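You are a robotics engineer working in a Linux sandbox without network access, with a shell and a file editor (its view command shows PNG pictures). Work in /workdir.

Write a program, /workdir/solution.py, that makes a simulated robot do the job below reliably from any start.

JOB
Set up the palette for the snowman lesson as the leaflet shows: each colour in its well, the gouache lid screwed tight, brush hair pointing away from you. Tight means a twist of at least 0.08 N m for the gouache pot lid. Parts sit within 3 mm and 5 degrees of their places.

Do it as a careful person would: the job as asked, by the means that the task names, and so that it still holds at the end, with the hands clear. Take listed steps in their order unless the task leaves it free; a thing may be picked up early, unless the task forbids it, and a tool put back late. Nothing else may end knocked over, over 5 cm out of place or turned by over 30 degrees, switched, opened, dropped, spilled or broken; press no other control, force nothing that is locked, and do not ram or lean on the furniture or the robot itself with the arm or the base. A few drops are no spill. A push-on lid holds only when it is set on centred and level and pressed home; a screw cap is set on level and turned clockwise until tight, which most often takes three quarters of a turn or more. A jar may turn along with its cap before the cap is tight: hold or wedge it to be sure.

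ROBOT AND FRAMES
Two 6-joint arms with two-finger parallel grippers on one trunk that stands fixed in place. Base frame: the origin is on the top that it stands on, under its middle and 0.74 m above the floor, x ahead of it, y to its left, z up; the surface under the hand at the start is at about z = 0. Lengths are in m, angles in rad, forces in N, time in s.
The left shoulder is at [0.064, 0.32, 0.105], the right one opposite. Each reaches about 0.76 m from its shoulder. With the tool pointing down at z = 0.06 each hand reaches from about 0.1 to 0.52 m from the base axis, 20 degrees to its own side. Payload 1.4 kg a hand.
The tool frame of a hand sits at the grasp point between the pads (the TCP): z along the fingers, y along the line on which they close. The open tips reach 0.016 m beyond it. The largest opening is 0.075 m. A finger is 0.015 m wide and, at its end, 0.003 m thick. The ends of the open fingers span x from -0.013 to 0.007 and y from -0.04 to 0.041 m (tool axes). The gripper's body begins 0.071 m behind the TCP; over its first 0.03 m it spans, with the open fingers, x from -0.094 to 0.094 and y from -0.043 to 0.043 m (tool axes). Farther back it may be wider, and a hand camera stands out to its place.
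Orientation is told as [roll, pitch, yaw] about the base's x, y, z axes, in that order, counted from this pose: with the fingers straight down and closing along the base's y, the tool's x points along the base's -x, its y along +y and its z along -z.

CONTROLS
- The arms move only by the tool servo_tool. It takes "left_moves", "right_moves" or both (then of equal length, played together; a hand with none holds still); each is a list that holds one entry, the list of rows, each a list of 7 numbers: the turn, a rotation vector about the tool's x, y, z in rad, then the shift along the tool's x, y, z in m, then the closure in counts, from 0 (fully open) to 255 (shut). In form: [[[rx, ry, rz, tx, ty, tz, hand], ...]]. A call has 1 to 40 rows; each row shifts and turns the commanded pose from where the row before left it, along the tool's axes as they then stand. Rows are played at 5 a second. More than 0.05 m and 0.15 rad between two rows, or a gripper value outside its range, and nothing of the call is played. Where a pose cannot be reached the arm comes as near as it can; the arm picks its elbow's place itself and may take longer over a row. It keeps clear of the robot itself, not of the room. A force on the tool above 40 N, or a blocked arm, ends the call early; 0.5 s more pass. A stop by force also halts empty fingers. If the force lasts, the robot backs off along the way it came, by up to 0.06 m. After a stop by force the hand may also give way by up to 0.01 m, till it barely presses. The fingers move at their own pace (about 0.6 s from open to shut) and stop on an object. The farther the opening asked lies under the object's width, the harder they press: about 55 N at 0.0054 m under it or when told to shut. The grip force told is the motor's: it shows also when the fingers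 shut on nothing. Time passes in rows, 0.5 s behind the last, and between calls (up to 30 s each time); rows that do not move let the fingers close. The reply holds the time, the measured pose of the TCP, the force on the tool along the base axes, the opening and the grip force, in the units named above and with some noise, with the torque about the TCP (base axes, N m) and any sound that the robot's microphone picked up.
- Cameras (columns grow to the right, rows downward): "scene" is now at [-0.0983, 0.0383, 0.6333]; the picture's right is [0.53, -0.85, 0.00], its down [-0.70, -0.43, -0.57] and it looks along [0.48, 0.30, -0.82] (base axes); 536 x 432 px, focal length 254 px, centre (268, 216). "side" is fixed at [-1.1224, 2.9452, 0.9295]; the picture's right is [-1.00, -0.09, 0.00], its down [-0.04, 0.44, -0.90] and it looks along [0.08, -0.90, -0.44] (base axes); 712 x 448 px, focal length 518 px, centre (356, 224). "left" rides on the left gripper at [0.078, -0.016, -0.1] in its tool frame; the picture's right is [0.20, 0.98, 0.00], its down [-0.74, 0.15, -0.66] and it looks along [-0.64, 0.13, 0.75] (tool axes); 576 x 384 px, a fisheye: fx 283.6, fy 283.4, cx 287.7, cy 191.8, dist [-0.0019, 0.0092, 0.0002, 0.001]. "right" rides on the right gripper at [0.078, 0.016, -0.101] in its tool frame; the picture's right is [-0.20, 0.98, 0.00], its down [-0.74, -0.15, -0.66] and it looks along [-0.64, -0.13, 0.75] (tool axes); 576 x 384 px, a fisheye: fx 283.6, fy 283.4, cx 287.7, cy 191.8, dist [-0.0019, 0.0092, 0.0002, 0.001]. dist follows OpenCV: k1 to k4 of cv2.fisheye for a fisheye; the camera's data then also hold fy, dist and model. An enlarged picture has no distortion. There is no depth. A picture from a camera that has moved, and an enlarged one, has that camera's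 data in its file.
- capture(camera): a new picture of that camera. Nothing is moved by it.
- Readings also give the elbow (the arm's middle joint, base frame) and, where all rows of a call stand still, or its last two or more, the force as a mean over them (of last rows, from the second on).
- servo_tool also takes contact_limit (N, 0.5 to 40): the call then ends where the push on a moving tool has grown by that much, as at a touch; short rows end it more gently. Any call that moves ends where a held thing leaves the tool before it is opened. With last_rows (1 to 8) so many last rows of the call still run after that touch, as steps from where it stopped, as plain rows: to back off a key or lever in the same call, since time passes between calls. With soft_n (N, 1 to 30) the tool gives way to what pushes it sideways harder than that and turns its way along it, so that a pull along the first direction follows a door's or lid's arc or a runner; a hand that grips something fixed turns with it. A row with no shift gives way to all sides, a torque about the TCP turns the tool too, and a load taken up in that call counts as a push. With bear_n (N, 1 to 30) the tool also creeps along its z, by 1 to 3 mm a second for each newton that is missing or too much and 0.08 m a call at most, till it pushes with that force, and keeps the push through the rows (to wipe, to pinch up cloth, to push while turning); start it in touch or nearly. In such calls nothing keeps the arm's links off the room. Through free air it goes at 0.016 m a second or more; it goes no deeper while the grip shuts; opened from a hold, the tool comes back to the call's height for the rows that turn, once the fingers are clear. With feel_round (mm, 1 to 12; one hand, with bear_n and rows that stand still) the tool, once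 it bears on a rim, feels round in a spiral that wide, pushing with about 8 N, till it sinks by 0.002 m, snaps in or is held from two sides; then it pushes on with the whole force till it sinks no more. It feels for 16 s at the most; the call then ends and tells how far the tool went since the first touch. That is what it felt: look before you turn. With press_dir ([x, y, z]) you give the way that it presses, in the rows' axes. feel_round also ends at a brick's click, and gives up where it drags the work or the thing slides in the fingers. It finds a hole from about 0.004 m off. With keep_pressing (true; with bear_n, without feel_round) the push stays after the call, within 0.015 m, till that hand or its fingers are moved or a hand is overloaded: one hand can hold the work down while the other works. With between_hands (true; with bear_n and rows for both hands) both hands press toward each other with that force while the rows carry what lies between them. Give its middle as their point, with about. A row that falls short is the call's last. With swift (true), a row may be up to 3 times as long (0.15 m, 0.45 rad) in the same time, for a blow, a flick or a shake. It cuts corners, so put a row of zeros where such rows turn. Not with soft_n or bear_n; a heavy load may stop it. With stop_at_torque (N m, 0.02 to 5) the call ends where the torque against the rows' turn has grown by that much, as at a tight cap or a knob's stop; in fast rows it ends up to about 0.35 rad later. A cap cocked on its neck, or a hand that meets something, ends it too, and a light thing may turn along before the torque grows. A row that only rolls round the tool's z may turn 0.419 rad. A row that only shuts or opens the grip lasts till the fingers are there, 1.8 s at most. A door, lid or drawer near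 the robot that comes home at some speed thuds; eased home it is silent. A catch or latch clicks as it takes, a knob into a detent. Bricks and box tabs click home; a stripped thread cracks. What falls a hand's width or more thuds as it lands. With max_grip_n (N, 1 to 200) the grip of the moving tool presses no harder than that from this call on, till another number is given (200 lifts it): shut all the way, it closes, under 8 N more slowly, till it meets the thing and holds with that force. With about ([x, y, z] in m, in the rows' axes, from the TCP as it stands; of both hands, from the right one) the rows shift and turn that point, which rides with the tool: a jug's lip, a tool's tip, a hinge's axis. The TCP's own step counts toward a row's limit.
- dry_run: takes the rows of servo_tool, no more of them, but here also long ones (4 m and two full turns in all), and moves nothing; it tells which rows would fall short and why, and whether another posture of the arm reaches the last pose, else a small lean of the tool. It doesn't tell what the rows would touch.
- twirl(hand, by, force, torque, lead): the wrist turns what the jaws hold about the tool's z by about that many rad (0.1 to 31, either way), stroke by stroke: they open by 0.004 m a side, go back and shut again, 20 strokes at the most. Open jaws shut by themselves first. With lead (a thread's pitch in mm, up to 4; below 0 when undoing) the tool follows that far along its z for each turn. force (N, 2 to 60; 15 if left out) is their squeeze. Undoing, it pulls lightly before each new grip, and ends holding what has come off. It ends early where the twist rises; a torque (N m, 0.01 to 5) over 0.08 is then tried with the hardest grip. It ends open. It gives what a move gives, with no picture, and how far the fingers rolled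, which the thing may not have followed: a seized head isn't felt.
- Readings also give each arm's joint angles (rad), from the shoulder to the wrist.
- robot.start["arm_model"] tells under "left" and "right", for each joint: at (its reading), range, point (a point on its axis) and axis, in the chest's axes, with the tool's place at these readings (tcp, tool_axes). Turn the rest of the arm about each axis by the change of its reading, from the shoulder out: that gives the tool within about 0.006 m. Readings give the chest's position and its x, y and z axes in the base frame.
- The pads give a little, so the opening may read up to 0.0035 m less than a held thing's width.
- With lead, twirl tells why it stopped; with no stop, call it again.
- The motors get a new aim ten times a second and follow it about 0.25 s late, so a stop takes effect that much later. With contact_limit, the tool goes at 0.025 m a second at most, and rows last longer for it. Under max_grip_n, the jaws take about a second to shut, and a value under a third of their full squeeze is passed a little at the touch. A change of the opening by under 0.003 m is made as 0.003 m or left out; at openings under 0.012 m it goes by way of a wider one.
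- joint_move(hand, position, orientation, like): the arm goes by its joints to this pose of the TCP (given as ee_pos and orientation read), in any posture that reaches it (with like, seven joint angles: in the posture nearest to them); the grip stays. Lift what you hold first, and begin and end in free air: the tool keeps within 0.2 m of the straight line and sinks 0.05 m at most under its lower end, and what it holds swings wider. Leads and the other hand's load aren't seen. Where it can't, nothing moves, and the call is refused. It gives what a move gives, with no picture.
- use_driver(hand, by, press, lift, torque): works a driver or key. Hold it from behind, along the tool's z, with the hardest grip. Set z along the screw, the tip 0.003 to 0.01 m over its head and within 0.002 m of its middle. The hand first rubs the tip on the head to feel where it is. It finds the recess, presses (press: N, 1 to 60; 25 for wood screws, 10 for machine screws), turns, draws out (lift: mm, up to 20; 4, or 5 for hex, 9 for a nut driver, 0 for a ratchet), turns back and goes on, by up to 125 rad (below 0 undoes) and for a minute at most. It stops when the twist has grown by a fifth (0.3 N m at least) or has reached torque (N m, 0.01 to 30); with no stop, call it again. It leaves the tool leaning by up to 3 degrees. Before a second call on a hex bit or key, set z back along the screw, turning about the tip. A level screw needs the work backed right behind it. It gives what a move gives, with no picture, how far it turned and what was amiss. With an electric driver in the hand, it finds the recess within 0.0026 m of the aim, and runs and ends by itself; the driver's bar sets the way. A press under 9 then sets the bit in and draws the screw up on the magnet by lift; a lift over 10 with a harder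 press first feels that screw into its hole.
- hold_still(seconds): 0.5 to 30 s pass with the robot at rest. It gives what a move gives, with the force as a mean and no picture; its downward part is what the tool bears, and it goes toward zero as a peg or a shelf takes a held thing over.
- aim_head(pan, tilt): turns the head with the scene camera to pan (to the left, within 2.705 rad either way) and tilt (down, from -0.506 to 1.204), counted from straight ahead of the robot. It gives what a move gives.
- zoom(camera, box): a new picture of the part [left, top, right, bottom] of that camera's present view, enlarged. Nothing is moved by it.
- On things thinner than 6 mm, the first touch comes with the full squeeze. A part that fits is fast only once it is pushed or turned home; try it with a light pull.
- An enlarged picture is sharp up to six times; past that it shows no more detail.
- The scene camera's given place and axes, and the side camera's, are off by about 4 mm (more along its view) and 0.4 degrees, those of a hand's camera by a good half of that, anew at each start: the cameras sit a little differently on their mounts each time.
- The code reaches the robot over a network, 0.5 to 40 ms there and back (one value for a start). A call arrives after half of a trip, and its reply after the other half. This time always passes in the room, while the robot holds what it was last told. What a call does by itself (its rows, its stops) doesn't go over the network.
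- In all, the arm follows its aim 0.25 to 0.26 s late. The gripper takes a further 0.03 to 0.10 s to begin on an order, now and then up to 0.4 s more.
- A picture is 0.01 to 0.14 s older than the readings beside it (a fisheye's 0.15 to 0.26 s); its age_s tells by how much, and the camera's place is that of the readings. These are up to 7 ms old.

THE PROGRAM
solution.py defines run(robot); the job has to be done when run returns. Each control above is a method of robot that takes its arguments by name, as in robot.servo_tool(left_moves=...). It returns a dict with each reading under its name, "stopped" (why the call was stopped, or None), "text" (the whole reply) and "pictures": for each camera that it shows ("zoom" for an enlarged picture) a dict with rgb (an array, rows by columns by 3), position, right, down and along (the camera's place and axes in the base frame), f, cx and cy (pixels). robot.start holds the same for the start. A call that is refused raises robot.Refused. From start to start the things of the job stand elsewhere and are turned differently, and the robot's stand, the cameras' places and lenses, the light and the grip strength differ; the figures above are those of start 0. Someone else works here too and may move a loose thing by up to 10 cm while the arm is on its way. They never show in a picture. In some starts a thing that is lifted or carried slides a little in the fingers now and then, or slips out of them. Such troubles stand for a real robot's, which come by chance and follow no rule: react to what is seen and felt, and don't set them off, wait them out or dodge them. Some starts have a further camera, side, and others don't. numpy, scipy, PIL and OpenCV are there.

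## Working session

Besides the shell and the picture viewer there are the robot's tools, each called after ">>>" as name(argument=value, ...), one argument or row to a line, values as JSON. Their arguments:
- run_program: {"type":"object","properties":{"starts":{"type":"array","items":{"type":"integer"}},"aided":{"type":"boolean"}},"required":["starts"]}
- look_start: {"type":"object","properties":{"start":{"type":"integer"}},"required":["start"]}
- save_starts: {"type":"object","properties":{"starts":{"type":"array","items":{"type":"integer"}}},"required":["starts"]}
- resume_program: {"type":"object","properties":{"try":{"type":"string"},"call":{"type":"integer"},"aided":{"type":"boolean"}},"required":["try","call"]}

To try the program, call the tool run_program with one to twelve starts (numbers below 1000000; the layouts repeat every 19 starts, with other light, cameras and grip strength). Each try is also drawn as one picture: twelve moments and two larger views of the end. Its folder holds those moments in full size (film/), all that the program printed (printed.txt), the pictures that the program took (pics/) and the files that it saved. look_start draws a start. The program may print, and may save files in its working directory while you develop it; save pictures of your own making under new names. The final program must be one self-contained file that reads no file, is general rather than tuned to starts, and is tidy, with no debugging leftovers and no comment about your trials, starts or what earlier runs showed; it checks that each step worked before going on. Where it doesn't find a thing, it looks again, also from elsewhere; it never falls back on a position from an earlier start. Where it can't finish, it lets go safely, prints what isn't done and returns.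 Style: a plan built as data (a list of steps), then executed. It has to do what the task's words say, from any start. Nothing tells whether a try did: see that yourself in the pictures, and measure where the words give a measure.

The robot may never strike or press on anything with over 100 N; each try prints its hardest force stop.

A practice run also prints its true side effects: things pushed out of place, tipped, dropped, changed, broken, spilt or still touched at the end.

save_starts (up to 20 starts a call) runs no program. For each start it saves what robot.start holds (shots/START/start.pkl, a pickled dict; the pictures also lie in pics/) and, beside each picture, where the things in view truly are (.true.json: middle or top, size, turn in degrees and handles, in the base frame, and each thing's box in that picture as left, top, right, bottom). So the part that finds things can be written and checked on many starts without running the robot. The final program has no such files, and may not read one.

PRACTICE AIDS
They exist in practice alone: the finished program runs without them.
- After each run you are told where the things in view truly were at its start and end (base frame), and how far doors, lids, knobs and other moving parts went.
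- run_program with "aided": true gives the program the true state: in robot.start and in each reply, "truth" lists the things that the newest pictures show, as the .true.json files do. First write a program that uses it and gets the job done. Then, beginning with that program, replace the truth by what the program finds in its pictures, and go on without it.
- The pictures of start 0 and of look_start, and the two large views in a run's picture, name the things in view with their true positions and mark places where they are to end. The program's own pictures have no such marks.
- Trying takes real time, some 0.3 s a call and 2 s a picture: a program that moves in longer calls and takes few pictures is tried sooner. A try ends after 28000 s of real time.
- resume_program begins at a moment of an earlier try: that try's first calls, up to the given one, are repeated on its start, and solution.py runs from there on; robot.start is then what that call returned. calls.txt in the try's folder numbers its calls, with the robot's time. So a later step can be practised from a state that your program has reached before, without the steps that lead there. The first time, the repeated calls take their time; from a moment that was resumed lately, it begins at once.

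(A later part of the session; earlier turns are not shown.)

View /workdir/v/a.png

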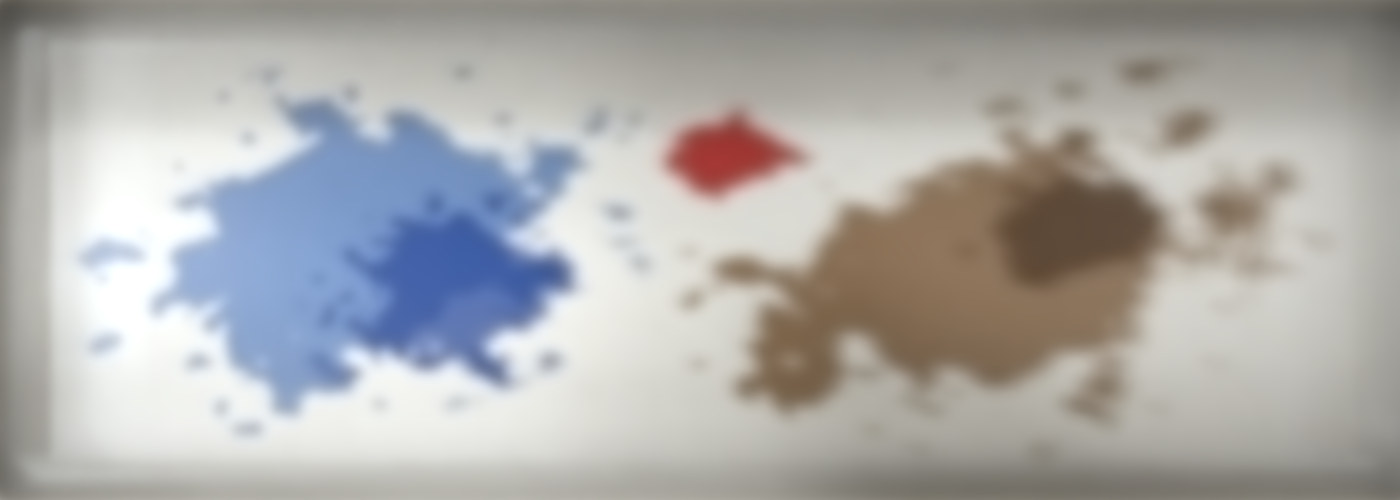

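```bash
cd /workdir && ls src runs && wc -l src/* && cat src/a_geometry.py src/b_vision.py
```

```text
runs:
002_start0
003_start0
004_start0
004_start13
005_start2
006_start2
008_start0
008_start4
009_start2
010_start38
010_start41
010_start45
010_start48
010_start53
010_start56
011_start3
012_start0
013_start12
013_start3
013_start4
014_start4
015_start4
016_start12
016_start4
017_start13
018_start0
018_start1
018_start13
018_start2
018_start4
018_start5
019_start12
019_start2
019_start4
019_start7

src:
a_geometry.py
b_vision.py
c_shapes.py
d_arm.py
e_desk.py
f_finding.py
g_motion.py
h_grasps.py
i_job.py
   100 src/a_geometry.py
   247 src/b_vision.py
   166 src/c_shapes.py
   290 src/d_arm.py
   148 src/e_desk.py
   192 src/f_finding.py
    67 src/g_motion.py
   235 src/h_grasps.py
   621 src/i_job.py
  2066 total
"""Sets up the watercolour palette as the leaflet shows.

The head camera surveys the desk; the hand cameras then fit edge models of the
palette and of each part, which steers every grasp and every insertion.
Poses are 4 x 4 matrices in the base frame, lengths are in m, angles in rad.
"""
import contextlib
import copy
import functools
import itertools
from collections import namedtuple

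import cv2
import numpy as np
from numpy.lib.stride_tricks import sliding_window_view
from numpy.linalg import inv, norm
from scipy.optimize import least_squares, linear_sum_assignment
from scipy.spatial.transform import Rotation

# ---------------------------------------------------------------- geometry

X, Y, Z = np.eye(3)
FINGERS_DOWN = np.diag([-1.0, 1.0, -1.0])
MM = 0.001
DEG = np.pi / 180


class Trouble(Exception):
    """A step did not work out."""


def rot(vector):
    return cv2.Rodrigues(np.asarray(vector, float))[0]


def rotvec(matrix):
    return Rotation.from_matrix(matrix[:3, :3]).as_rotvec()


def grid(*axes):
    return np.stack(np.meshgrid(*axes, indexing="ij"), -1).reshape(-1, len(axes))


def pose(position=(0, 0, 0), matrix=np.eye(3)):
    result = np.eye(4)
    result[:3, :3], result[:3, 3] = matrix, position
    return result


def turned(vector):
    return pose(matrix=rot(vector))


def twist(six):
    return pose(six[:3], rot(six[3:]))


def untwist(frame):
    return np.r_[frame[:3, 3], rotvec(frame)]


def apply(frame, points):
    return np.asarray(points, float) @ frame[:3, :3].T + frame[:3, 3]


def raised(frame, height):
    return pose(height * Z) @ frame


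def wrap(angle):
    return (angle + np.pi) % (2 * np.pi) - np.pi


def unit(vectors):
    return vectors / (norm(vectors, axis=-1, keepdims=True) + 1e-12)


def tilt_of(frame):
    return np.arccos(np.clip(frame[2, 2], -1, 1))


def yaw_of(frame):
    return np.arctan2(frame[1, 0] - frame[0, 1], frame[0, 0] + frame[1, 1])


def gap(first, second):
    """Distance and angle between two poses."""
    return norm(first[:3, 3] - second[:3, 3]), norm(rotvec(first[:3, :3].T @ second[:3, :3]))


def between(first, second, share):
    turn = rotvec(first[:3, :3].T @ second[:3, :3])
    return pose(first[:3, 3] + share * (second[:3, 3] - first[:3, 3]), first[:3, :3] @ rot(share * turn))


def rigid(columns):
    left, _, right = np.linalg.svd(np.array(columns, float).T)
    return left @ right


# ------------------------------------------------------------------ pictures

BORDER = 120
UNSEEN = 80


def sample(image, pixels):
    flat = pixels.reshape(-1, pixels.shape[-2], 2).astype(np.float32)
    values = cv2.remap(image, flat[..., 0], flat[..., 1], cv2.INTER_LINEAR, borderMode=cv2.BORDER_REPLICATE)
    return values.reshape(pixels.shape[:-1] + image.shape[2:])


class View:
    """A picture with its camera; frame is the camera's pose."""

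    def __init__(self, picture):
        self.rgb = picture["rgb"]
        self.image = cv2.GaussianBlur(self.rgb.astype(np.float32), (0, 0), 0.7)
        self.size = np.array(self.rgb.shape[1::-1])
        self.focal = np.array([picture["f"], picture.get("fy", picture["f"])])
        self.centre = np.array([picture["cx"], picture["cy"]])
        self.dist = np.array(picture["dist"]) if picture.get("model") == "fisheye" else None
        self.frame = pose(picture["position"], rigid([picture["right"], picture["down"], picture["along"]]))
        self.hidden = np.zeros(self.rgb.shape[:2], np.uint8)
        self.spread = {}
        self.white = None

    def bend(self, angle):
        return np.polyval([*self.dist[::-1], 1], angle * angle)

    def pixels(self, local):
        if self.dist is None:
            return local[..., :2] / np.maximum(local[..., 2:], 1e-3) * self.focal + self.centre
        radius = norm(local[..., :2], axis=-1, keepdims=True) + 1e-12
        angle = np.minimum(np.arctan2(radius, local[..., 2:]), 1.6)
        return local[..., :2] * (angle * self.bend(angle) / radius) * self.focal + self.centre

    def project(self, points):
        return self.pixels(apply(inv(self.frame), points))

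    def on_level(self, pixels, height):
        """Where the rays through these pixels meet a level plane."""
        flat = (np.asarray(pixels, float) - self.centre) / self.focal
        radius = norm(flat, axis=-1, keepdims=True) + 1e-12
        angle = np.arctan(radius) if self.dist is None else radius / self.bend(radius / self.bend(radius))
        rays = np.concatenate([flat / radius * np.sin(angle), np.cos(angle)], -1) @ self.frame[:3, :3].T
        return self.frame[:3, 3] + rays * (height - self.frame[2, 3]) / np.minimum(rays[..., 2:], -0.02)

    def shows(self, pixels):
        inside = ((pixels > 4) & (pixels < self.size - 5)).all(-1)
        if self.dist is not None:
            inside &= norm((pixels - self.centre) / self.focal, axis=-1) < 1.0
        index = np.clip(pixels, 0, self.size - 1).astype(int)
        return inside & (self.hidden[index[..., 1], index[..., 0]] == 0)

    def scale(self, point):
        """Pixels for each metre at this point."""
        local = apply(inv(self.frame), point)
        return self.focal[0] / max(local[2] if self.dist is None else norm(local), 0.03)

    def box(self, point, radius, aspect):
        """The part of the picture round this point, for an enlargement."""
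        half = np.minimum(radius * self.scale(point) * np.array([aspect, 1]), self.size / 2 - 1)
        middle = np.clip(self.project(point), half, self.size - 1 - half)
        return [int(value) for value in (*(middle - half), *(middle + half))]

    def outline(self, points):
        return cv2.convexHull(np.clip(self.project(points), -2000, 2000).astype(np.int32))

    def hide(self, points, rim=5):
        """Marks what lies behind the hull of these points as not seen."""
        hull = self.outline(points)
        cv2.fillConvexPoly(self.hidden, hull, 1)
        cv2.polylines(self.hidden, [hull], True, 1, rim)

    def without(self, hulls):
        """The same picture with these hulls hidden as well."""
        view = copy.copy(self)
        view.hidden = self.hidden.copy()
        for points in hulls:
            if apply(inv(self.frame), points)[:, 2].min() > 0.01:
                view.hide(points)
        return view

    def edge_maps(self, reach):
        """Edge strength for 16 directions and then for 8 unsigned ones, spread over some pixels."""
        if reach not in self.spread:
            image = cv2.GaussianBlur(self.image, (0, 0), 0.7)
            level = image.mean(2, keepdims=True) + 30
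            across, along = (cv2.Sobel(image, -1, *order, scale=0.25) / level for order in ((1, 0), (0, 1)))
            maps = np.zeros((24,) + image.shape[:2], np.float32)
            whole = norm(across, axis=2) ** 2 + norm(along, axis=2) ** 2 + 1e-6
            for k in range(8):
                slope = -across * np.float32(np.cos(k * np.pi / 8)) - along * np.float32(np.sin(k * np.pi / 8))
                power = norm(slope, axis=2) ** 2
                maps[16 + k] = np.clip(np.sqrt(power / 3) / 0.06 - 0.15, 0, 1) * (power / whole) ** 4
                falling = slope.sum(2) > 0
                maps[k], maps[k + 8] = maps[16 + k] * falling, maps[16 + k] * ~falling
            disc = cv2.getStructuringElement(cv2.MORPH_ELLIPSE, (2 * reach + 1,) * 2)
            maps = np.stack([cv2.GaussianBlur(cv2.dilate(m, disc), (0, 0), 0.4 * reach)
                             for m in (255 * maps).astype(np.uint8)])
            maps[:, self.hidden > 0] = UNSEEN
            self.spread[reach] = np.pad(maps, ((0, 0), (BORDER, BORDER), (BORDER, BORDER)), constant_values=UNSEEN)
        return self.spread[reach]


# -------------------------------------------------------------- edge fitting
# An edge model is an array of samples, each of four vectors: the point, the
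# edge's direction, the way to its darker side (zero if either side may be the
# darker one) and the normal of the face that it lies on (zero if always seen).

NOWHERE = np.zeros(3)
Fit = namedtuple("Fit", "frame score seen covariance")


def line(start, end, dark=NOWHERE, face=NOWHERE, step=2.5 * MM):
    start, end = np.array(start, float), np.array(end, float)
    count = max(2, int(norm(end - start) / step))
    shares = (np.arange(count)[:, None] + 0.5) / count
    return np.stack(np.broadcast_arrays(start + shares * (end - start), unit(end - start), dark, face), 1)


def rectangle(centre, first, second, outward, face=NOWHERE, corner=0.0, step=2.5 * MM):
    """A rectangle with these half sides; outward is 1 if it is darker outside, -1 if inside."""
    sides = []
    for half, other in ((first, second), (-first, second), (second, first), (-second, first)):
        run = other - corner * unit(other)
        sides.append(line(centre + half - run, centre + half + run, outward * unit(half), face, step))
    return np.concatenate(sides)


def circle(centre, radius, outward, face=NOWHERE, count=36):
    angles = np.arange(count)[:, None] * 2 * np.pi / count
    spokes = np.cos(angles) * X + np.sin(angles) * Y
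    return np.stack(np.broadcast_arrays(centre + radius * spokes, np.cross(Z, spokes), outward * spokes, face), 1)


def cylinder_sides(eye, radius, bottom, top, outward):
    """The outline of an upright cylinder's wall as seen from the eye, with its foot."""
    distance = norm(eye[:2])
    foot = circle(bottom * Z, radius, outward)
    foot[:, 3] = unit(foot[:, 0] * [1, 1, 0])
    parts = [foot]
    if distance > 1.05 * radius:
        for sign in (1, -1):
            spoke = rot(sign * np.arccos(radius / distance) * Z) @ (eye * [1, 1, 0] / distance)
            parts.append(line(radius * spoke + bottom * Z, radius * spoke + top * Z, outward * spoke))
    return np.concatenate(parts)


def facing(edges, eye):
    slant = (unit(eye - edges[:, 0]) * edges[:, 3]).sum(1)
    return edges[(slant > 0.2) | ~edges[:, 3].any(1)]


def imaged(view, model, frame):
    """The samples that face the camera, their pixels and their image normals, which point to the dark side."""
    local = inv(view.frame) @ frame
    eye = -local[:3, 3] @ local[:3, :3]
    edges = facing(model(eye), eye)
    points = apply(local, edges[:, 0])
    pixels = view.pixels(points)
    run, dark = (view.pixels(points + 1e-4 * edges[:, k] @ local[:3, :3].T) - pixels for k in (1, 2))
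    normals = unit(run)[:, ::-1] * [-1, 1]
    normals[(normals * dark).sum(1) < 0] *= -1
    pixels[points[:, 2] < 0.02] = -1e4
    return edges, pixels, normals


def find_edges(view, edges, pixels, normals, reach):
    """Each sample's offset along its normal to a clear edge nearby, and that edge's strength."""
    steps = np.arange(-reach - 1.5, reach + 1.6, 0.5)
    spots = pixels[:, None] + steps[:, None] * normals[:, None]
    sideways = normals[:, None, ::-1] * [-1, 1]
    profile = sum(sample(view.image, spots + k * sideways) for k in (-1.5, 0, 1.5)) / 3
    drop = profile[:, :-4] - profile[:, 4:]
    strength = np.sqrt((drop ** 2).mean(2))
    allowed = (drop.sum(2) > 0) | ~edges[:, 2].any(1)[:, None]
    before, here, after = strength[:, :-2], strength[:, 1:-1], strength[:, 2:]
    contrast = here / (profile[:, 3:-3].mean(2) + 30)
    peaks = (here >= before) & (here > after) & allowed[:, 1:-1] & (contrast > 0.018)
    rating = peaks * np.sqrt(np.minimum(contrast, 0.15)) * np.exp(-0.5 * (steps[3:-3] / (0.6 * reach)) ** 2)
    best = np.arange(len(pixels)), rating.argmax(1)
    shift = 0.25 * (before[best] - after[best]) / np.minimum(before[best] - 2 * here[best] + after[best], -1e-9)
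    found = rating[best] > 0
    return (steps[3:-3][best[1]] + shift) * found, contrast[best] * found


def refine(views, model, frame, prior, spread, reaches=(6, 4, 3, 2, 2)):
    """Moves the model onto the pictures' edges; spread is the prior's doubt along and about its own axes."""
    stiffness = 1 / np.asarray(spread) ** 2
    for reach in reaches:
        targets, seen = [], 0.0
        for view in views:
            edges, pixels, normals = imaged(view, model, frame)
            shown = view.shows(pixels)
            edges, pixels, normals = edges[shown], pixels[shown], normals[shown]
            if len(edges) > 5:
                seen = max(seen, shown.mean())
                offsets, contrast = find_edges(view, edges, pixels, normals, reach)
                targets.append((view, edges[:, 0], pixels + offsets[:, None] * normals, normals, contrast))
        if not targets:
            return Fit(frame, 0.0, 0.0, np.diag(1 / stiffness))
        trust = np.minimum(np.concatenate([target[4] for target in targets]) / 0.06, 1)

        def misses(trial):
            return np.concatenate([((view.project(apply(trial, points)) - aims) * normals).sum(1)
                                   for view, points, aims, normals, _ in targets])

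        miss = misses(frame)
        slopes = np.stack([(misses(frame @ twist(1e-5 * axis)) - miss) / 1e-5 for axis in np.eye(6)], 1)
        change, away = np.zeros(6), untwist(inv(prior) @ frame)
        for width in (0.6 * reach, 0.4 * reach, 0.3 * reach):
            weights = trust / (1 + ((miss + slopes @ change) / width) ** 2) ** 2 / (2 * width) ** 2
            information = slopes.T @ (slopes * weights[:, None]) + np.diag(stiffness)
            change = -np.linalg.solve(information, slopes.T @ (weights * miss) + stiffness * away)
        frame = frame @ twist(change)
    agreement = trust * np.exp(-0.5 * (misses(frame) / 0.8) ** 2)
    return Fit(frame, agreement.mean(), seen, inv(information))


def scan(view, model, frames, radius, peaks=1):
    """Slides the model, in each of these poses, over the picture; gives scores and poses, the best first."""
    scale = view.scale(frames[0][:3, 3])
    reach = int(np.clip(round(1.2 * MM * scale), 2, 5))
    span = min(int(radius * scale / reach) + 1, (BORDER - 30) // reach)
    windows = sliding_window_view(view.edge_maps(reach), (2 * span * reach + 1,) * 2, (1, 2))[..., ::reach, ::reach]
    matches = []
    for frame in frames:
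        edges, pixels, normals = imaged(view, model, frame)
        some = slice(None, None, 1 + len(edges) // 100)
        bins = np.round(np.arctan2(normals[some, 1], normals[some, 0]) * 8 / np.pi).astype(int) % 16
        bins = np.where(edges[some, 2].any(1), bins, 16 + bins % 8)
        corners = np.round(pixels[some]).astype(int) + BORDER - span * reach
        inside = ((corners >= 0) & (corners < windows.shape[2:0:-1])).all(1)
        if inside.sum() < 10:
            continue
        total = windows[bins[inside], corners[inside, 1], corners[inside, 0]].sum(0, dtype=np.float32)
        scores = (total + UNSEEN * (~inside).sum()) / (255 * len(inside))
        for _ in range(peaks):
            row, column = np.unravel_index(scores.argmax(), scores.shape)
            pixel = view.project(frame[:3, 3]) + reach * (np.array([column, row]) - span)
            matches.append((scores[row, column], pose(view.on_level(pixel, frame[2, 3]), frame[:3, :3])))
            cv2.circle(scores, (int(column), int(row)), int(0.02 * scale / reach), 0, -1)
    return sorted(matches, key=lambda match: -match[0])
```

```bash
cd /workdir && cat src/c_shapes.py src/d_arm.py
```

```text
# -------------------------------------------------------------------- shapes
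# The palette's frame lies in the middle of its top face, x away from the robot.
# A part's frame lies in the middle of its underside.

BOARD_TOP, PALETTE_TOP, WELL_DEPTH, POST_TOP = 0.009, 0.023, 0.009, 0.023
BRUSH_AXIS, POT_SHOULDER, POT_NECK = 0.02, 0.0305, 0.0139
PALETTE_HALF = np.array([0.1, 0.195])
PAN_WELLS = ([(x, 0.085) for x in (0.072, 0.024, -0.024, -0.072)]
             + [(x, y) for x in (0.072, -0.072) for y in (0.030, -0.014, -0.058, -0.102)])
DISH_WELL, POT_WELL, DIPPER_WELL = (0, -0.036), (-0.055, -0.157), (0.050, -0.157)
SIDES = (X, Y, -X, -Y)

PALETTE_EDGES = np.concatenate(
    [rectangle(NOWHERE, PALETTE_HALF[0] * X, PALETTE_HALF[1] * Y, 1, step=5 * MM),
     rectangle(np.r_[DISH_WELL, 0], 0.0288 * X, 0.0758 * Y, -1, corner=2 * MM, step=4 * MM),
     rectangle(np.r_[POT_WELL, 0], 0.0188 * X, 0.0188 * Y, -1, corner=2 * MM, step=3 * MM),
     circle(np.r_[DIPPER_WELL, 0], 0.0258, -1, count=48)]
    + [rectangle(np.r_[well, 0], 0.0178 * X, 0.0178 * Y, -1, corner=2 * MM, step=3.5 * MM) for well in PAN_WELLS])


def palette_edges(eye):
    return PALETTE_EDGES


def near_sides(eye, half):
    return tuple(bool(eye @ side > abs(side[:2]) @ half) for side in SIDES)


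def along(side, offset, height, length, dark, face=NOWHERE):
    """A level edge on one side of a box."""
    middle, run = offset * side + height * Z, length * np.cross(Z, side)
    return line(middle - run, middle + run, dark, face)


def label(side, offset, half_width, bottom, top):
    return rectangle(offset * side + (bottom + top) / 2 * Z, half_width * np.cross(Z, side), (top - bottom) / 2 * Z,
                     -1, side, 1 * MM)


@functools.lru_cache(None)
def pan_aspect(nears, open_side, underside):
    parts = []
    for side, near in zip(SIDES, nears):
        if near:
            parts.append(label(side, 0.017, 0.0137, 0.0081, 0.0199))
        if near != underside:
            parts.append(along(side, 0.0161, 0, 0.013, side, side * near))
        if open_side:
            parts.append(along(side, 0.0157, 0.022, 0.013, -side))
        if near != open_side:
            parts.append(along(side, 0.017, 0.022, 0.013, NOWHERE))
    return np.concatenate(parts)


def pan_edges(eye):
    return pan_aspect(near_sides(eye, (0.016, 0.016)), bool(eye[2] - 0.022 > 0.15 * norm(eye)), bool(eye[2] < 0))


@functools.lru_cache(None)
def pot_aspect(nears):
    parts = []
    for side, near in zip(SIDES, nears):
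        if near:
            parts += [label(side, 0.018, 0.0158, 0.0027, 0.025), along(side, 0.0175, 0, 0.014, side, side)]
        else:
            parts.append(along(side, 0.018, 0.0296, 0.014, NOWHERE))
    return np.concatenate(parts)


def pot_edges(eye):
    nears, towards = near_sides(eye, (0.019, 0.019)), unit(eye * [1, 1, 0])
    far_rim, near_rim = circle(0.0454 * Z, 0.0133, 0), circle(0.045 * Z, POT_NECK, 0)
    parts = [pot_aspect(nears), far_rim[far_rim[:, 0] @ towards < 0], near_rim[near_rim[:, 0] @ towards > 0],
             cylinder_sides(eye, POT_NECK, 0.035, 0.044, 0)[36:]]
    for k in range(4):
        if nears[k] != nears[k - 1]:
            core = 0.0154 * (SIDES[k] + SIDES[k - 1])
            across = np.cross(Z, unit((eye - core) * [1, 1, 0]))
            corner = core + 0.0026 * across * np.sign(across @ core)
            parts.append(line(corner + 0.003 * Z, corner + 0.027 * Z))
    edges = np.concatenate(parts)
    points, sight = edges[:, 0], eye - edges[:, 0]
    passing = [points + sight * (level - points[:, 2:]) / (sight[:, 2:] + 1e-9) for level in (0.036, 0.04, 0.043, 0.046)]
    behind_neck = (norm(np.array(passing)[..., :2], axis=2) < POT_NECK + 0.7 * MM).any(0) & (points[:, 2] < 0.033)
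    return edges[~behind_neck]


def lid_edges(eye):
    top, face = circle(LID_HEIGHT * Z, LID_RADIUS, -1, count=48), circle(LID_HEIGHT * Z, LID_RADIUS - 0.5 * MM, 0)
    towards = unit(eye * [1, 1, 0])
    return np.concatenate([cylinder_sides(eye, LID_RADIUS, 0, LID_HEIGHT, -1), top[top[:, 0] @ towards < 0.002],
                           face[face[:, 0] @ towards > 0.004]])


def dipper_edges(eye):
    return np.concatenate([circle(0.0457 * Z, 0.022, -1, count=48), circle(0.0459 * Z, 0.025, 0, count=48),
                           cylinder_sides(eye, 0.025, 0, 0.044, 0)])


@functools.lru_cache(None)
def dish_aspect(nears, afar):
    parts = []
    for side, near, (offset, length) in zip(SIDES, nears, ((0.0749, 0.021), (0.0278, 0.066)) * 2):
        parts.append(along(side, offset - 0.0026, 0.0207, length, -side * (not (near and afar))))
        if afar or not near:
            parts.append(along(side, offset, 0.0207, length, side))
        if near:
            parts.append(along(side, offset - 0.0008, 0, length, side * afar, side))
    return np.concatenate(parts)


def dish_edges(eye):
    return dish_aspect(near_sides(eye, (0.06, 0.03)), bool(norm(eye) > 0.35))


@functools.lru_cache(None)
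def wash_brush_aspect(nears):
    end = 0.001 if nears[2] else 0.0085
    parts = [line([-0.0996, -0.005, end], [-0.0996, 0.005, end], step=1.2 * MM)]
    parts += [line([x, -0.013, 0.009], [x, 0.013, 0.009], dark) for x, dark in ((0.0603, NOWHERE), (0.0703, -X))]
    for side, near in ((1, nears[1]), (-1, nears[3])):
        corners = np.array([[-0.097, 0.007], [0.006, 0.007], [0.036, 0.015], [0.06, 0.015]]) * [1, side]
        corners = np.c_[corners, [0.0005 if near else 0.0085] * 4]
        parts += [line(start, end, step=3 * MM) for start, end in zip(corners, corners[1:])]
    return np.concatenate(parts)


def wash_brush_edges(eye):
    return wash_brush_aspect(near_sides(eye, (0.1, 0.007)))


def round_brush_edges(eye):
    towards = unit((eye - 0.006 * Z) * [0, 1, 1])
    across = np.cross(X, towards)
    parts = []
    for side in (across, -across):
        for start, end in (((-0.095, 0.0031), (-0.074, 0.006)), ((-0.074, 0.006), (0.04, 0.006)),
                           ((0.07, 0.0055), (0.081, 0.0056)), ((0.085, 0.0048), (0.095, 0.0008))):
            parts.append(line(*(x * X + 0.006 * Z + radius * side for x, radius in (start, end)), step=3 * MM))
    for x, radius, dark in ((-0.095, 0.0031, NOWHERE), (0.04, 0.006, -X), (0.0685, 0.0052, X)):
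        middle = x * X + 0.006 * Z + 0.9 * radius * towards * (-1 if x < 0 and eye[0] < x else 1)
        parts.append(line(middle - 0.6 * radius * across, middle + 0.6 * radius * across, dark, step=0.8 * MM))
    return np.concatenate(parts)


# half: half length and half width. rounding: the corners' radius. period: the least turn after which it looks the
# same (0: any). pinch: where the pads take it. width: what lies between them. swatch: points that show its colour.
Kind = namedtuple("Kind", "edges half height rounding period pinch width swatch")
LID_RADIUS, LID_HEIGHT = 0.0172, 0.0135
SPOTS = grid(*[np.linspace(-0.009, 0.009, 5)] * 2, (0,))
PAN_RIM = rectangle(0.022 * Z, 0.0163 * X, 0.0163 * Y, 0, corner=3 * MM)[:, 0]
PAN = Kind(pan_edges, (0.017, 0.017), 0.022, 0.003, np.pi / 2, 0.0195 * Z, 0.034, SPOTS + 0.02 * Z)
POT = Kind(pot_edges, (0.018, 0.018), 0.046, 0.003, np.pi / 2, 0.024 * Z, 0.036, 0.8 * SPOTS + 0.046 * Z)
LID = Kind(lid_edges, (LID_RADIUS,) * 2, LID_HEIGHT, LID_RADIUS, 0, 0.011 * Z, 2 * LID_RADIUS, SPOTS + LID_HEIGHT * Z)
DIPPER = Kind(dipper_edges, (0.025, 0.025), 0.046, 0.025, 0, 0.036 * Z, 0.05, SPOTS + 0.046 * Z)
DISH = Kind(dish_edges, (0.075, 0.028), 0.021, 0.006, 2 * np.pi, 0.0195 * Z, 0.056, SPOTS + [-0.028, 0, 0.003])
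WASH_BRUSH = Kind(wash_brush_edges, (0.1, 0.015), 0.009, 0.005, 2 * np.pi, np.array([-0.033, 0, 0.0075]), 0.014,
                  SPOTS * [4, 0.3, 0] + 0.009 * Z)
ROUND_BRUSH = Kind(round_brush_edges, (0.096, 0.006), 0.012, 0.005, 2 * np.pi, np.array([-0.033, 0, 0.0085]), 0.012,
                   SPOTS * [4, 0.2, 0] + [-0.02, 0, 0.006])


def middle_of(kind, frame):
    return apply(frame, kind.height / 2 * Z)


# ---------------------------------------------------------------------- arms

JOINTS = [0, 1, 3, 4, 5, 6]
WIDEST = 0.075
FINGER_OUTLINE = MM * np.array([[-42.3, 0, -36], [-6.6, 0, 14.9], [6.5, 0, 14.8], [6.5, 2.6, 14.8],
                                [8.1, 6.4, -14.2], [8.3, 19, -45]])
FINGER_SECTIONS = MM * np.array([[15, -7, 7, 2.6], [-14, -27, 8, 6.4], [-45, -49, 9, 19], [-62, -88, 10, 24]])
ARM_DOUBT = np.r_[DEG * np.array([0.7, 0.7, 0.7, 4, 2.5, 3, 0.7, 0.7]), MM * np.array([6, 5, 1.5])]
REFERENCE = (0.34, 0, 0.13)
SCATTER = np.repeat([1.2 * MM, 0.4 * DEG], 3)


def finger_edges(opening):
    parts = []
    for side in (1, -1):
        corners = (FINGER_OUTLINE + opening / 2 * Y) * [1, side, 1]
        darks = (side * Y, side * Y - 0.3 * Z, -Z, -side * Y, -side * Y)
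        for start, end, dark, step in zip(corners, corners[1:], darks, (2.5, 1.2, 1, 2, 2)):
            parts.append(line(start, end, dark, step=step * MM))
    edges = np.concatenate(parts)
    return lambda eye: edges


@functools.lru_cache(64)
def finger_points(opening, side):
    """Points on one finger; a section gives its level, its back, its front and its thickness."""
    levels = MM * np.array([15, 10, 5, 0, -7, -14, -25, -35, -45, -62])
    back, front, thick = (np.interp(-levels, -FINGER_SECTIONS[:, 0], FINGER_SECTIONS[:, k]) for k in (1, 2, 3))
    return np.array([[x, side * (opening / 2 + y), level] for level, start, end, outer in zip(levels, back, front, thick)
                     for x in np.linspace(start, end, 4) for y in (0, outer)])


HAND_BODY = np.concatenate([grid(np.linspace(-0.094, 0.008, 5), (-0.044, 0, 0.044), (-0.071, -0.1, -0.13)),
                            grid((0.04, 0.065, 0.094), (-0.032, 0, 0.032), (-0.088, -0.13)),
                            grid((0.112,), (-0.032, 0, 0.032), (-0.105, -0.13))])


class Chain:
    """Forward and inverse kinematics of one arm."""

    def __init__(self, start, side):
        model = start["arm_model"][side]
        chest = pose(start["chest position"], rigid(start["chest axes"]))
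        self.rest, self.limits = np.array(model["at"])[JOINTS], np.array(model["range"])[JOINTS]
        self.points = apply(chest, np.array(model["point"])[JOINTS])
        self.axes = unit(np.array(model["axis"])[JOINTS] @ chest[:3, :3].T)
        self.tool = chest @ pose(model["tcp"], rigid(model["tool_axes"]))
        self.base = self.points[0] * [1, 1, 0]
        self.heading = np.arctan2(-self.axes[1, 0], self.axes[1, 1])
        outward = rot(self.heading * Z) @ X
        wrist = self.points[5] + self.axes[5] * ((self.points[4] - self.points[5]) @ self.axes[5])
        planar = [complex(point[2], (point - self.base) @ outward) for point in (*self.points[1:4], wrist)]
        self.shoulder, self.links = planar[0], np.diff(planar)
        self.wrist = apply(inv(self.tool), wrist)
        self.signs = np.sign([self.axes[0, 2], 1, 1, 1, self.axes[4] @ outward, self.axes[5] @ self.tool[:3, 2]])
        self.wrist_rest = self.wrist_angles(self.tool, self.heading)

    @staticmethod
    def wrist_angles(frame, heading):
        across, closing, along = (rot(-heading * Z) @ frame[:3, :3]).T
        pitch = np.arctan2(along[0], along[2])
        hinge = np.array([np.cos(pitch), 0, -np.sin(pitch)])
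        return np.array([pitch, np.arcsin(np.clip(along[1], -1, 1)), np.arctan2(-hinge @ closing, hinge @ across)])

    def motions(self, joints):
        """How each link has moved from its rest pose."""
        turns = [rot(axis * change) for axis, change in zip(self.axes, joints - self.rest)]
        return list(itertools.accumulate((pose(point - turn @ point, turn) for point, turn in zip(self.points, turns)),
                                         np.matmul))

    def forward(self, joints):
        return self.motions(joints)[-1] @ self.tool

    def skeleton(self, joints):
        """Shoulder, elbow, end of the forearm and wrist."""
        motions = self.motions(joints)
        return np.array([apply(motions[k], self.points[k]) for k in (1, 2, 3)]
                        + [apply(motions[-1] @ self.tool, self.wrist)])

    def inverse(self, frame):
        wrist = apply(frame, self.wrist) - self.base
        heading = np.arctan2(wrist[1], wrist[0])
        angles = self.wrist_angles(frame, heading)
        span = complex(wrist[2], norm(wrist[:2])) - abs(self.links[2]) * np.exp(1j * angles[0]) - self.shoulder
        upper, lower = np.abs(self.links[:2])
        cosine = (abs(span) ** 2 - upper ** 2 - lower ** 2) / (2 * upper * lower)
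        if abs(cosine) > 1:
            return None
        bend = np.arccos(cosine)
        rise = np.angle(span) - np.arctan2(lower * np.sin(bend), upper + lower * cosine)
        angles -= self.wrist_rest
        pitches = [0, rise - np.angle(self.links[0]), rise + bend - np.angle(self.links[1]), angles[0]]
        joints = self.rest + self.signs * np.r_[heading - self.heading, np.diff(pitches), angles[1:]]
        middle = self.limits.mean(1)
        return middle + wrap(joints - middle)


class Arm:
    """One arm with its camera. It takes and gives true poses; the readings' errors are learned on the way."""

    def __init__(self, robot, side):
        self.robot, self.side = robot, side
        self.sign = 1 if side == "left" else -1
        self.chain = Chain(robot.start, side)
        self.reference = self.chain.inverse(pose(self.chain.base + REFERENCE, FINGERS_DOWN))
        self.errors, self.footing = np.zeros(len(ARM_DOUBT)), np.eye(4)
        self.sightings = []
        self.closure = 0
        self.load = None
        self.hold = None
        self.mishaps = 0
        self.note(robot.start)
        self.aim = self.reading
        self.lens = View(robot.start["pictures"][side])
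        self.stated_mount = inv(self.reading) @ self.lens.frame
        self.mount_error = np.eye(4)
        self.white = None

    def note(self, reply):
        turn = Rotation.from_euler("xyz", reply[self.side + "_orientation"]).as_matrix()
        self.reading = pose(reply[self.side + "_ee_pos"], turn @ FINGERS_DOWN)
        self.opening = reply[self.side + "_width"]
        self.reply = reply
        self.joints = self.chain.inverse(self.reading)
        if self.joints is None:
            self.joints = np.array(reply[self.side + "_joint angles"])[JOINTS]

    def footing_for(self, errors):
        """The errors are the joints' offsets, the base's tilt, and the tool's offset in the reference posture."""
        tilt = turned([*errors[6:8], 0])
        tool = tilt @ self.chain.forward(self.reference + errors[:6])
        return pose(self.chain.base + REFERENCE + errors[8:] - tool[:3, 3]) @ tilt

    def forward(self, joints):
        return self.footing @ self.chain.forward(joints + self.errors[:6])

    def possible_tools(self):
        """The true poses that the tool may have while the wrist's offsets are not known."""
        for offsets in DEG * grid(range(-9, 10, 3), (-4, 0, 4), range(-6, 7, 3)):
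            errors = np.r_[NOWHERE, offsets, np.zeros(5)]
            yield self.footing_for(errors) @ self.chain.forward(self.joints + errors[:6])

    @property
    def tool(self):
        return self.forward(self.joints)

    def solve(self, frame, margin=0.04):
        """The joint readings at which the tool truly has this pose, or None."""
        joints = self.chain.inverse(inv(self.footing) @ frame)
        if joints is None:
            return None
        joints = joints - self.errors[:6]
        low, high = self.chain.limits.T
        inside = (joints > low + margin) & (joints < high - margin)
        return joints if inside.all() and joints[2] > 6 * margin else None

    def learn(self, seen, covariance, palette):
        """Fits the errors to all poses in which the hand has seen the palette."""
        lever = np.zeros((6, 6))
        lever[:3, :3] = lever[3:, 3:] = seen[:3, :3]
        lever[:3, 3:] = np.cross(seen[:3, 3], seen[:3, :3].T).T
        doubt = lever @ covariance @ lever.T + np.diag(np.repeat([1 * MM, 0.3 * DEG], 3) ** 2)
        self.sightings.append((self.joints, palette @ inv(seen), np.linalg.cholesky(inv(doubt)).T))

        def misses(errors):
            footing = self.footing_for(errors)
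            return np.concatenate([errors / ARM_DOUBT]
                                  + [weight @ untwist(inv(footing @ self.chain.forward(joints + errors[:6])) @ tool)
                                     for joints, tool, weight in self.sightings])

        self.errors = least_squares(misses, self.errors, x_scale=ARM_DOUBT, loss="soft_l1", f_scale=2, max_nfev=8).x
        self.footing = self.footing_for(self.errors)

    def rows(self, path):
        aims = [self.aim] + [self.chain.forward(joints) for joints in path]
        steps = [untwist(inv(first) @ second) for first, second in zip(aims, aims[1:])]
        return [[*map(float, step[3:]), *map(float, step[:3]), self.closure] for step in steps]

    def play(self, rows, **options):
        """Plays rows; gives why they ended early, or None."""
        for first in range(0, len(rows), 40):
            batch = rows[first:first + 40]
            self.note(self.robot.servo_tool(**{self.side + "_moves": [batch]}, **options))
            reason = self.reply["stopped"] or ("out of reach" if "out of reach" in self.reply["text"] else None)
            if reason:
                self.aim = self.reading
                return reason
            for row in batch:
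                self.aim = self.aim @ twist(np.r_[row[3:6], row[:3]])
        return None

    def still(self, count):
        return [[0] * 6 + [self.closure]] * count

    def paced(self, path, speed):
        """Cuts a path of joint angles into rows that speed up and slow down gently."""
        start = self.chain.inverse(self.aim)
        path = np.array([self.joints if start is None else start] + list(path))
        frames = [self.chain.forward(joints) for joints in path]
        lengths = [max(shift / 0.042, turn / 0.125, np.abs(change).max() / 0.2) + 1e-6
                   for (shift, turn), change in zip(map(gap, frames, frames[1:]), np.diff(path, axis=0))]
        marks = np.r_[0, np.cumsum(lengths)] / speed
        for count in itertools.count(1):
            pace = np.minimum(0.4 * np.minimum(np.arange(count), np.arange(count)[::-1]) + 0.4, 1)
            if pace.sum() >= marks[-1]:
                stops = np.cumsum(pace) * marks[-1] / pace.sum()
                return self.rows(np.stack([np.interp(stops, marks, column) for column in path.T], 1))

    def follow(self, path, speed=1.0, **options):
        """Goes along a path. A steady lag is allowed for from then on; the scatter of single moves is averaged."""
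        reason = self.play(self.paced(path, speed) + self.still(1), **options)
        lag = untwist(inv(self.aim) @ self.reading)
        self.aim = self.aim @ twist(lag - 0.65 * np.clip(lag, -SCATTER, SCATTER))
        return reason

    def straight(self, *frames, start=None):
        """Joint angles along straight lines through these poses, or None."""
        path = []
        for first, second in zip((self.tool if start is None else start,) + frames, frames):
            shift, turn = gap(first, second)
            count = 1 + int(max(shift / 0.012, turn / 0.08))
            path += [self.solve(between(first, second, (k + 1) / count), 0.005) for k in range(count)]
        return None if any(joints is None for joints in path) else path

    def slide(self, *frames, speed=0.5, **options):
        path = self.straight(*frames)
        if path is None:
            raise Trouble("the %s arm does not reach there" % self.side)
        return self.follow(path, speed, **options)

    def open_to(self, opening):
        self.closure = int(round(255 * np.clip(1 - opening / WIDEST, 0, 1)))

    def body(self, joints, opening):
        """Points on the fingers, the hand and the arm, as read and as they truly lie, and the room that each needs."""
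        fingers = np.concatenate([finger_points(opening, side) for side in (1, -1)])
        hand, bones = np.concatenate([fingers, HAND_BODY]), self.chain.skeleton(joints)
        links = np.concatenate([np.linspace(bones[1], bones[2], 7), np.linspace(bones[2], bones[3], 3)])
        read = np.concatenate([apply(self.chain.forward(joints), hand), links])
        true = np.concatenate([apply(self.forward(joints), hand), links + self.errors[8:]])
        room = np.r_[np.interp(-fingers[:, 2], (0, 0.06), (0, 0.004)), [0.008] * len(HAND_BODY), [0.055] * len(links)]
        return read, true, room

    def from_itself(self, joints):
        """How far the hand keeps from the upper arm."""
        shoulder, elbow = self.chain.skeleton(joints + self.errors[:6])[:2]
        offsets, bone = apply(self.chain.forward(joints + self.errors[:6]), HAND_BODY) - shoulder, unit(elbow - shoulder)
        return norm(offsets - np.maximum(offsets @ bone, 0)[:, None] * bone, axis=1).min() - 0.042

    def balls(self):
        """The arm as it stands, roughly, as centres and radii."""
        bones = self.chain.skeleton(self.joints)
        chain = np.concatenate([[self.chain.base + 0.04 * Z], np.linspace(bones[0], bones[1], 7),
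                                np.linspace(bones[1], bones[2], 7)[1:], bones[3:]])
        hand = apply(self.tool, [[-0.044, 0, -0.1], [-0.044, 0, -0.06], [0, 0, -0.015], [0.08, 0, -0.11]])
        return list(zip([*chain, *hand], [0.035] * 7 + [0.05] * 8 + [0.06, 0.07, 0.04, 0.035]))

    def mounted(self, picture):
        view = View(picture)
        view.frame = self.tool @ self.mount_error @ inv(self.reading) @ view.frame
        view.white = self.white
        return view

    def look(self, target=None, radius=None):
        """A picture in which the hand itself counts as not seen."""
        view = self.picture(target, radius)
        for side in (1, -1):
            view.hide(apply(self.tool, finger_points(self.opening, side)))
        view.hide(apply(self.tool, grid((-0.094, 0.012), (-0.06, 0.06), (-0.062, -0.08))))
        return view

    def picture(self, target=None, radius=None):
        """A picture from the hand's camera; enlarged round the target, if there is one."""
        if target is not None:
            self.lens.frame = self.tool @ self.mount_error @ self.stated_mount
            return self.mounted(self.robot.zoom(camera=self.side, box=self.lens.box(target, radius, 1))["pictures"]["zoom"])
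        return self.mounted(self.robot.capture(camera=self.side)["pictures"][self.side])

    def find_fingers(self):
        """Finds how the camera sits on its mount from where it sees the open fingers."""
        views, model = [self.picture(), self.picture(self.tool[:3, 3], 0.055)], finger_edges(self.opening)
        doubt = [3 * MM] * 3 + [0.25 * DEG] * 3
        starts = [refine(views[:1], model, self.tool @ pose(shift * self.stated_mount[:3, 2]), self.tool, doubt,
                         (12, 8, 5, 3, 2)) for shift in (-4 * MM, 0, 4 * MM)]
        fit = refine(views, model, max(starts, key=lambda fit: fit.score).frame, self.tool, doubt, (4, 3, 2, 2))
        if fit.score > 0.5:
            self.mount_error = inv(fit.frame) @ self.tool @ self.mount_error
        return fit.score > 0.5
```

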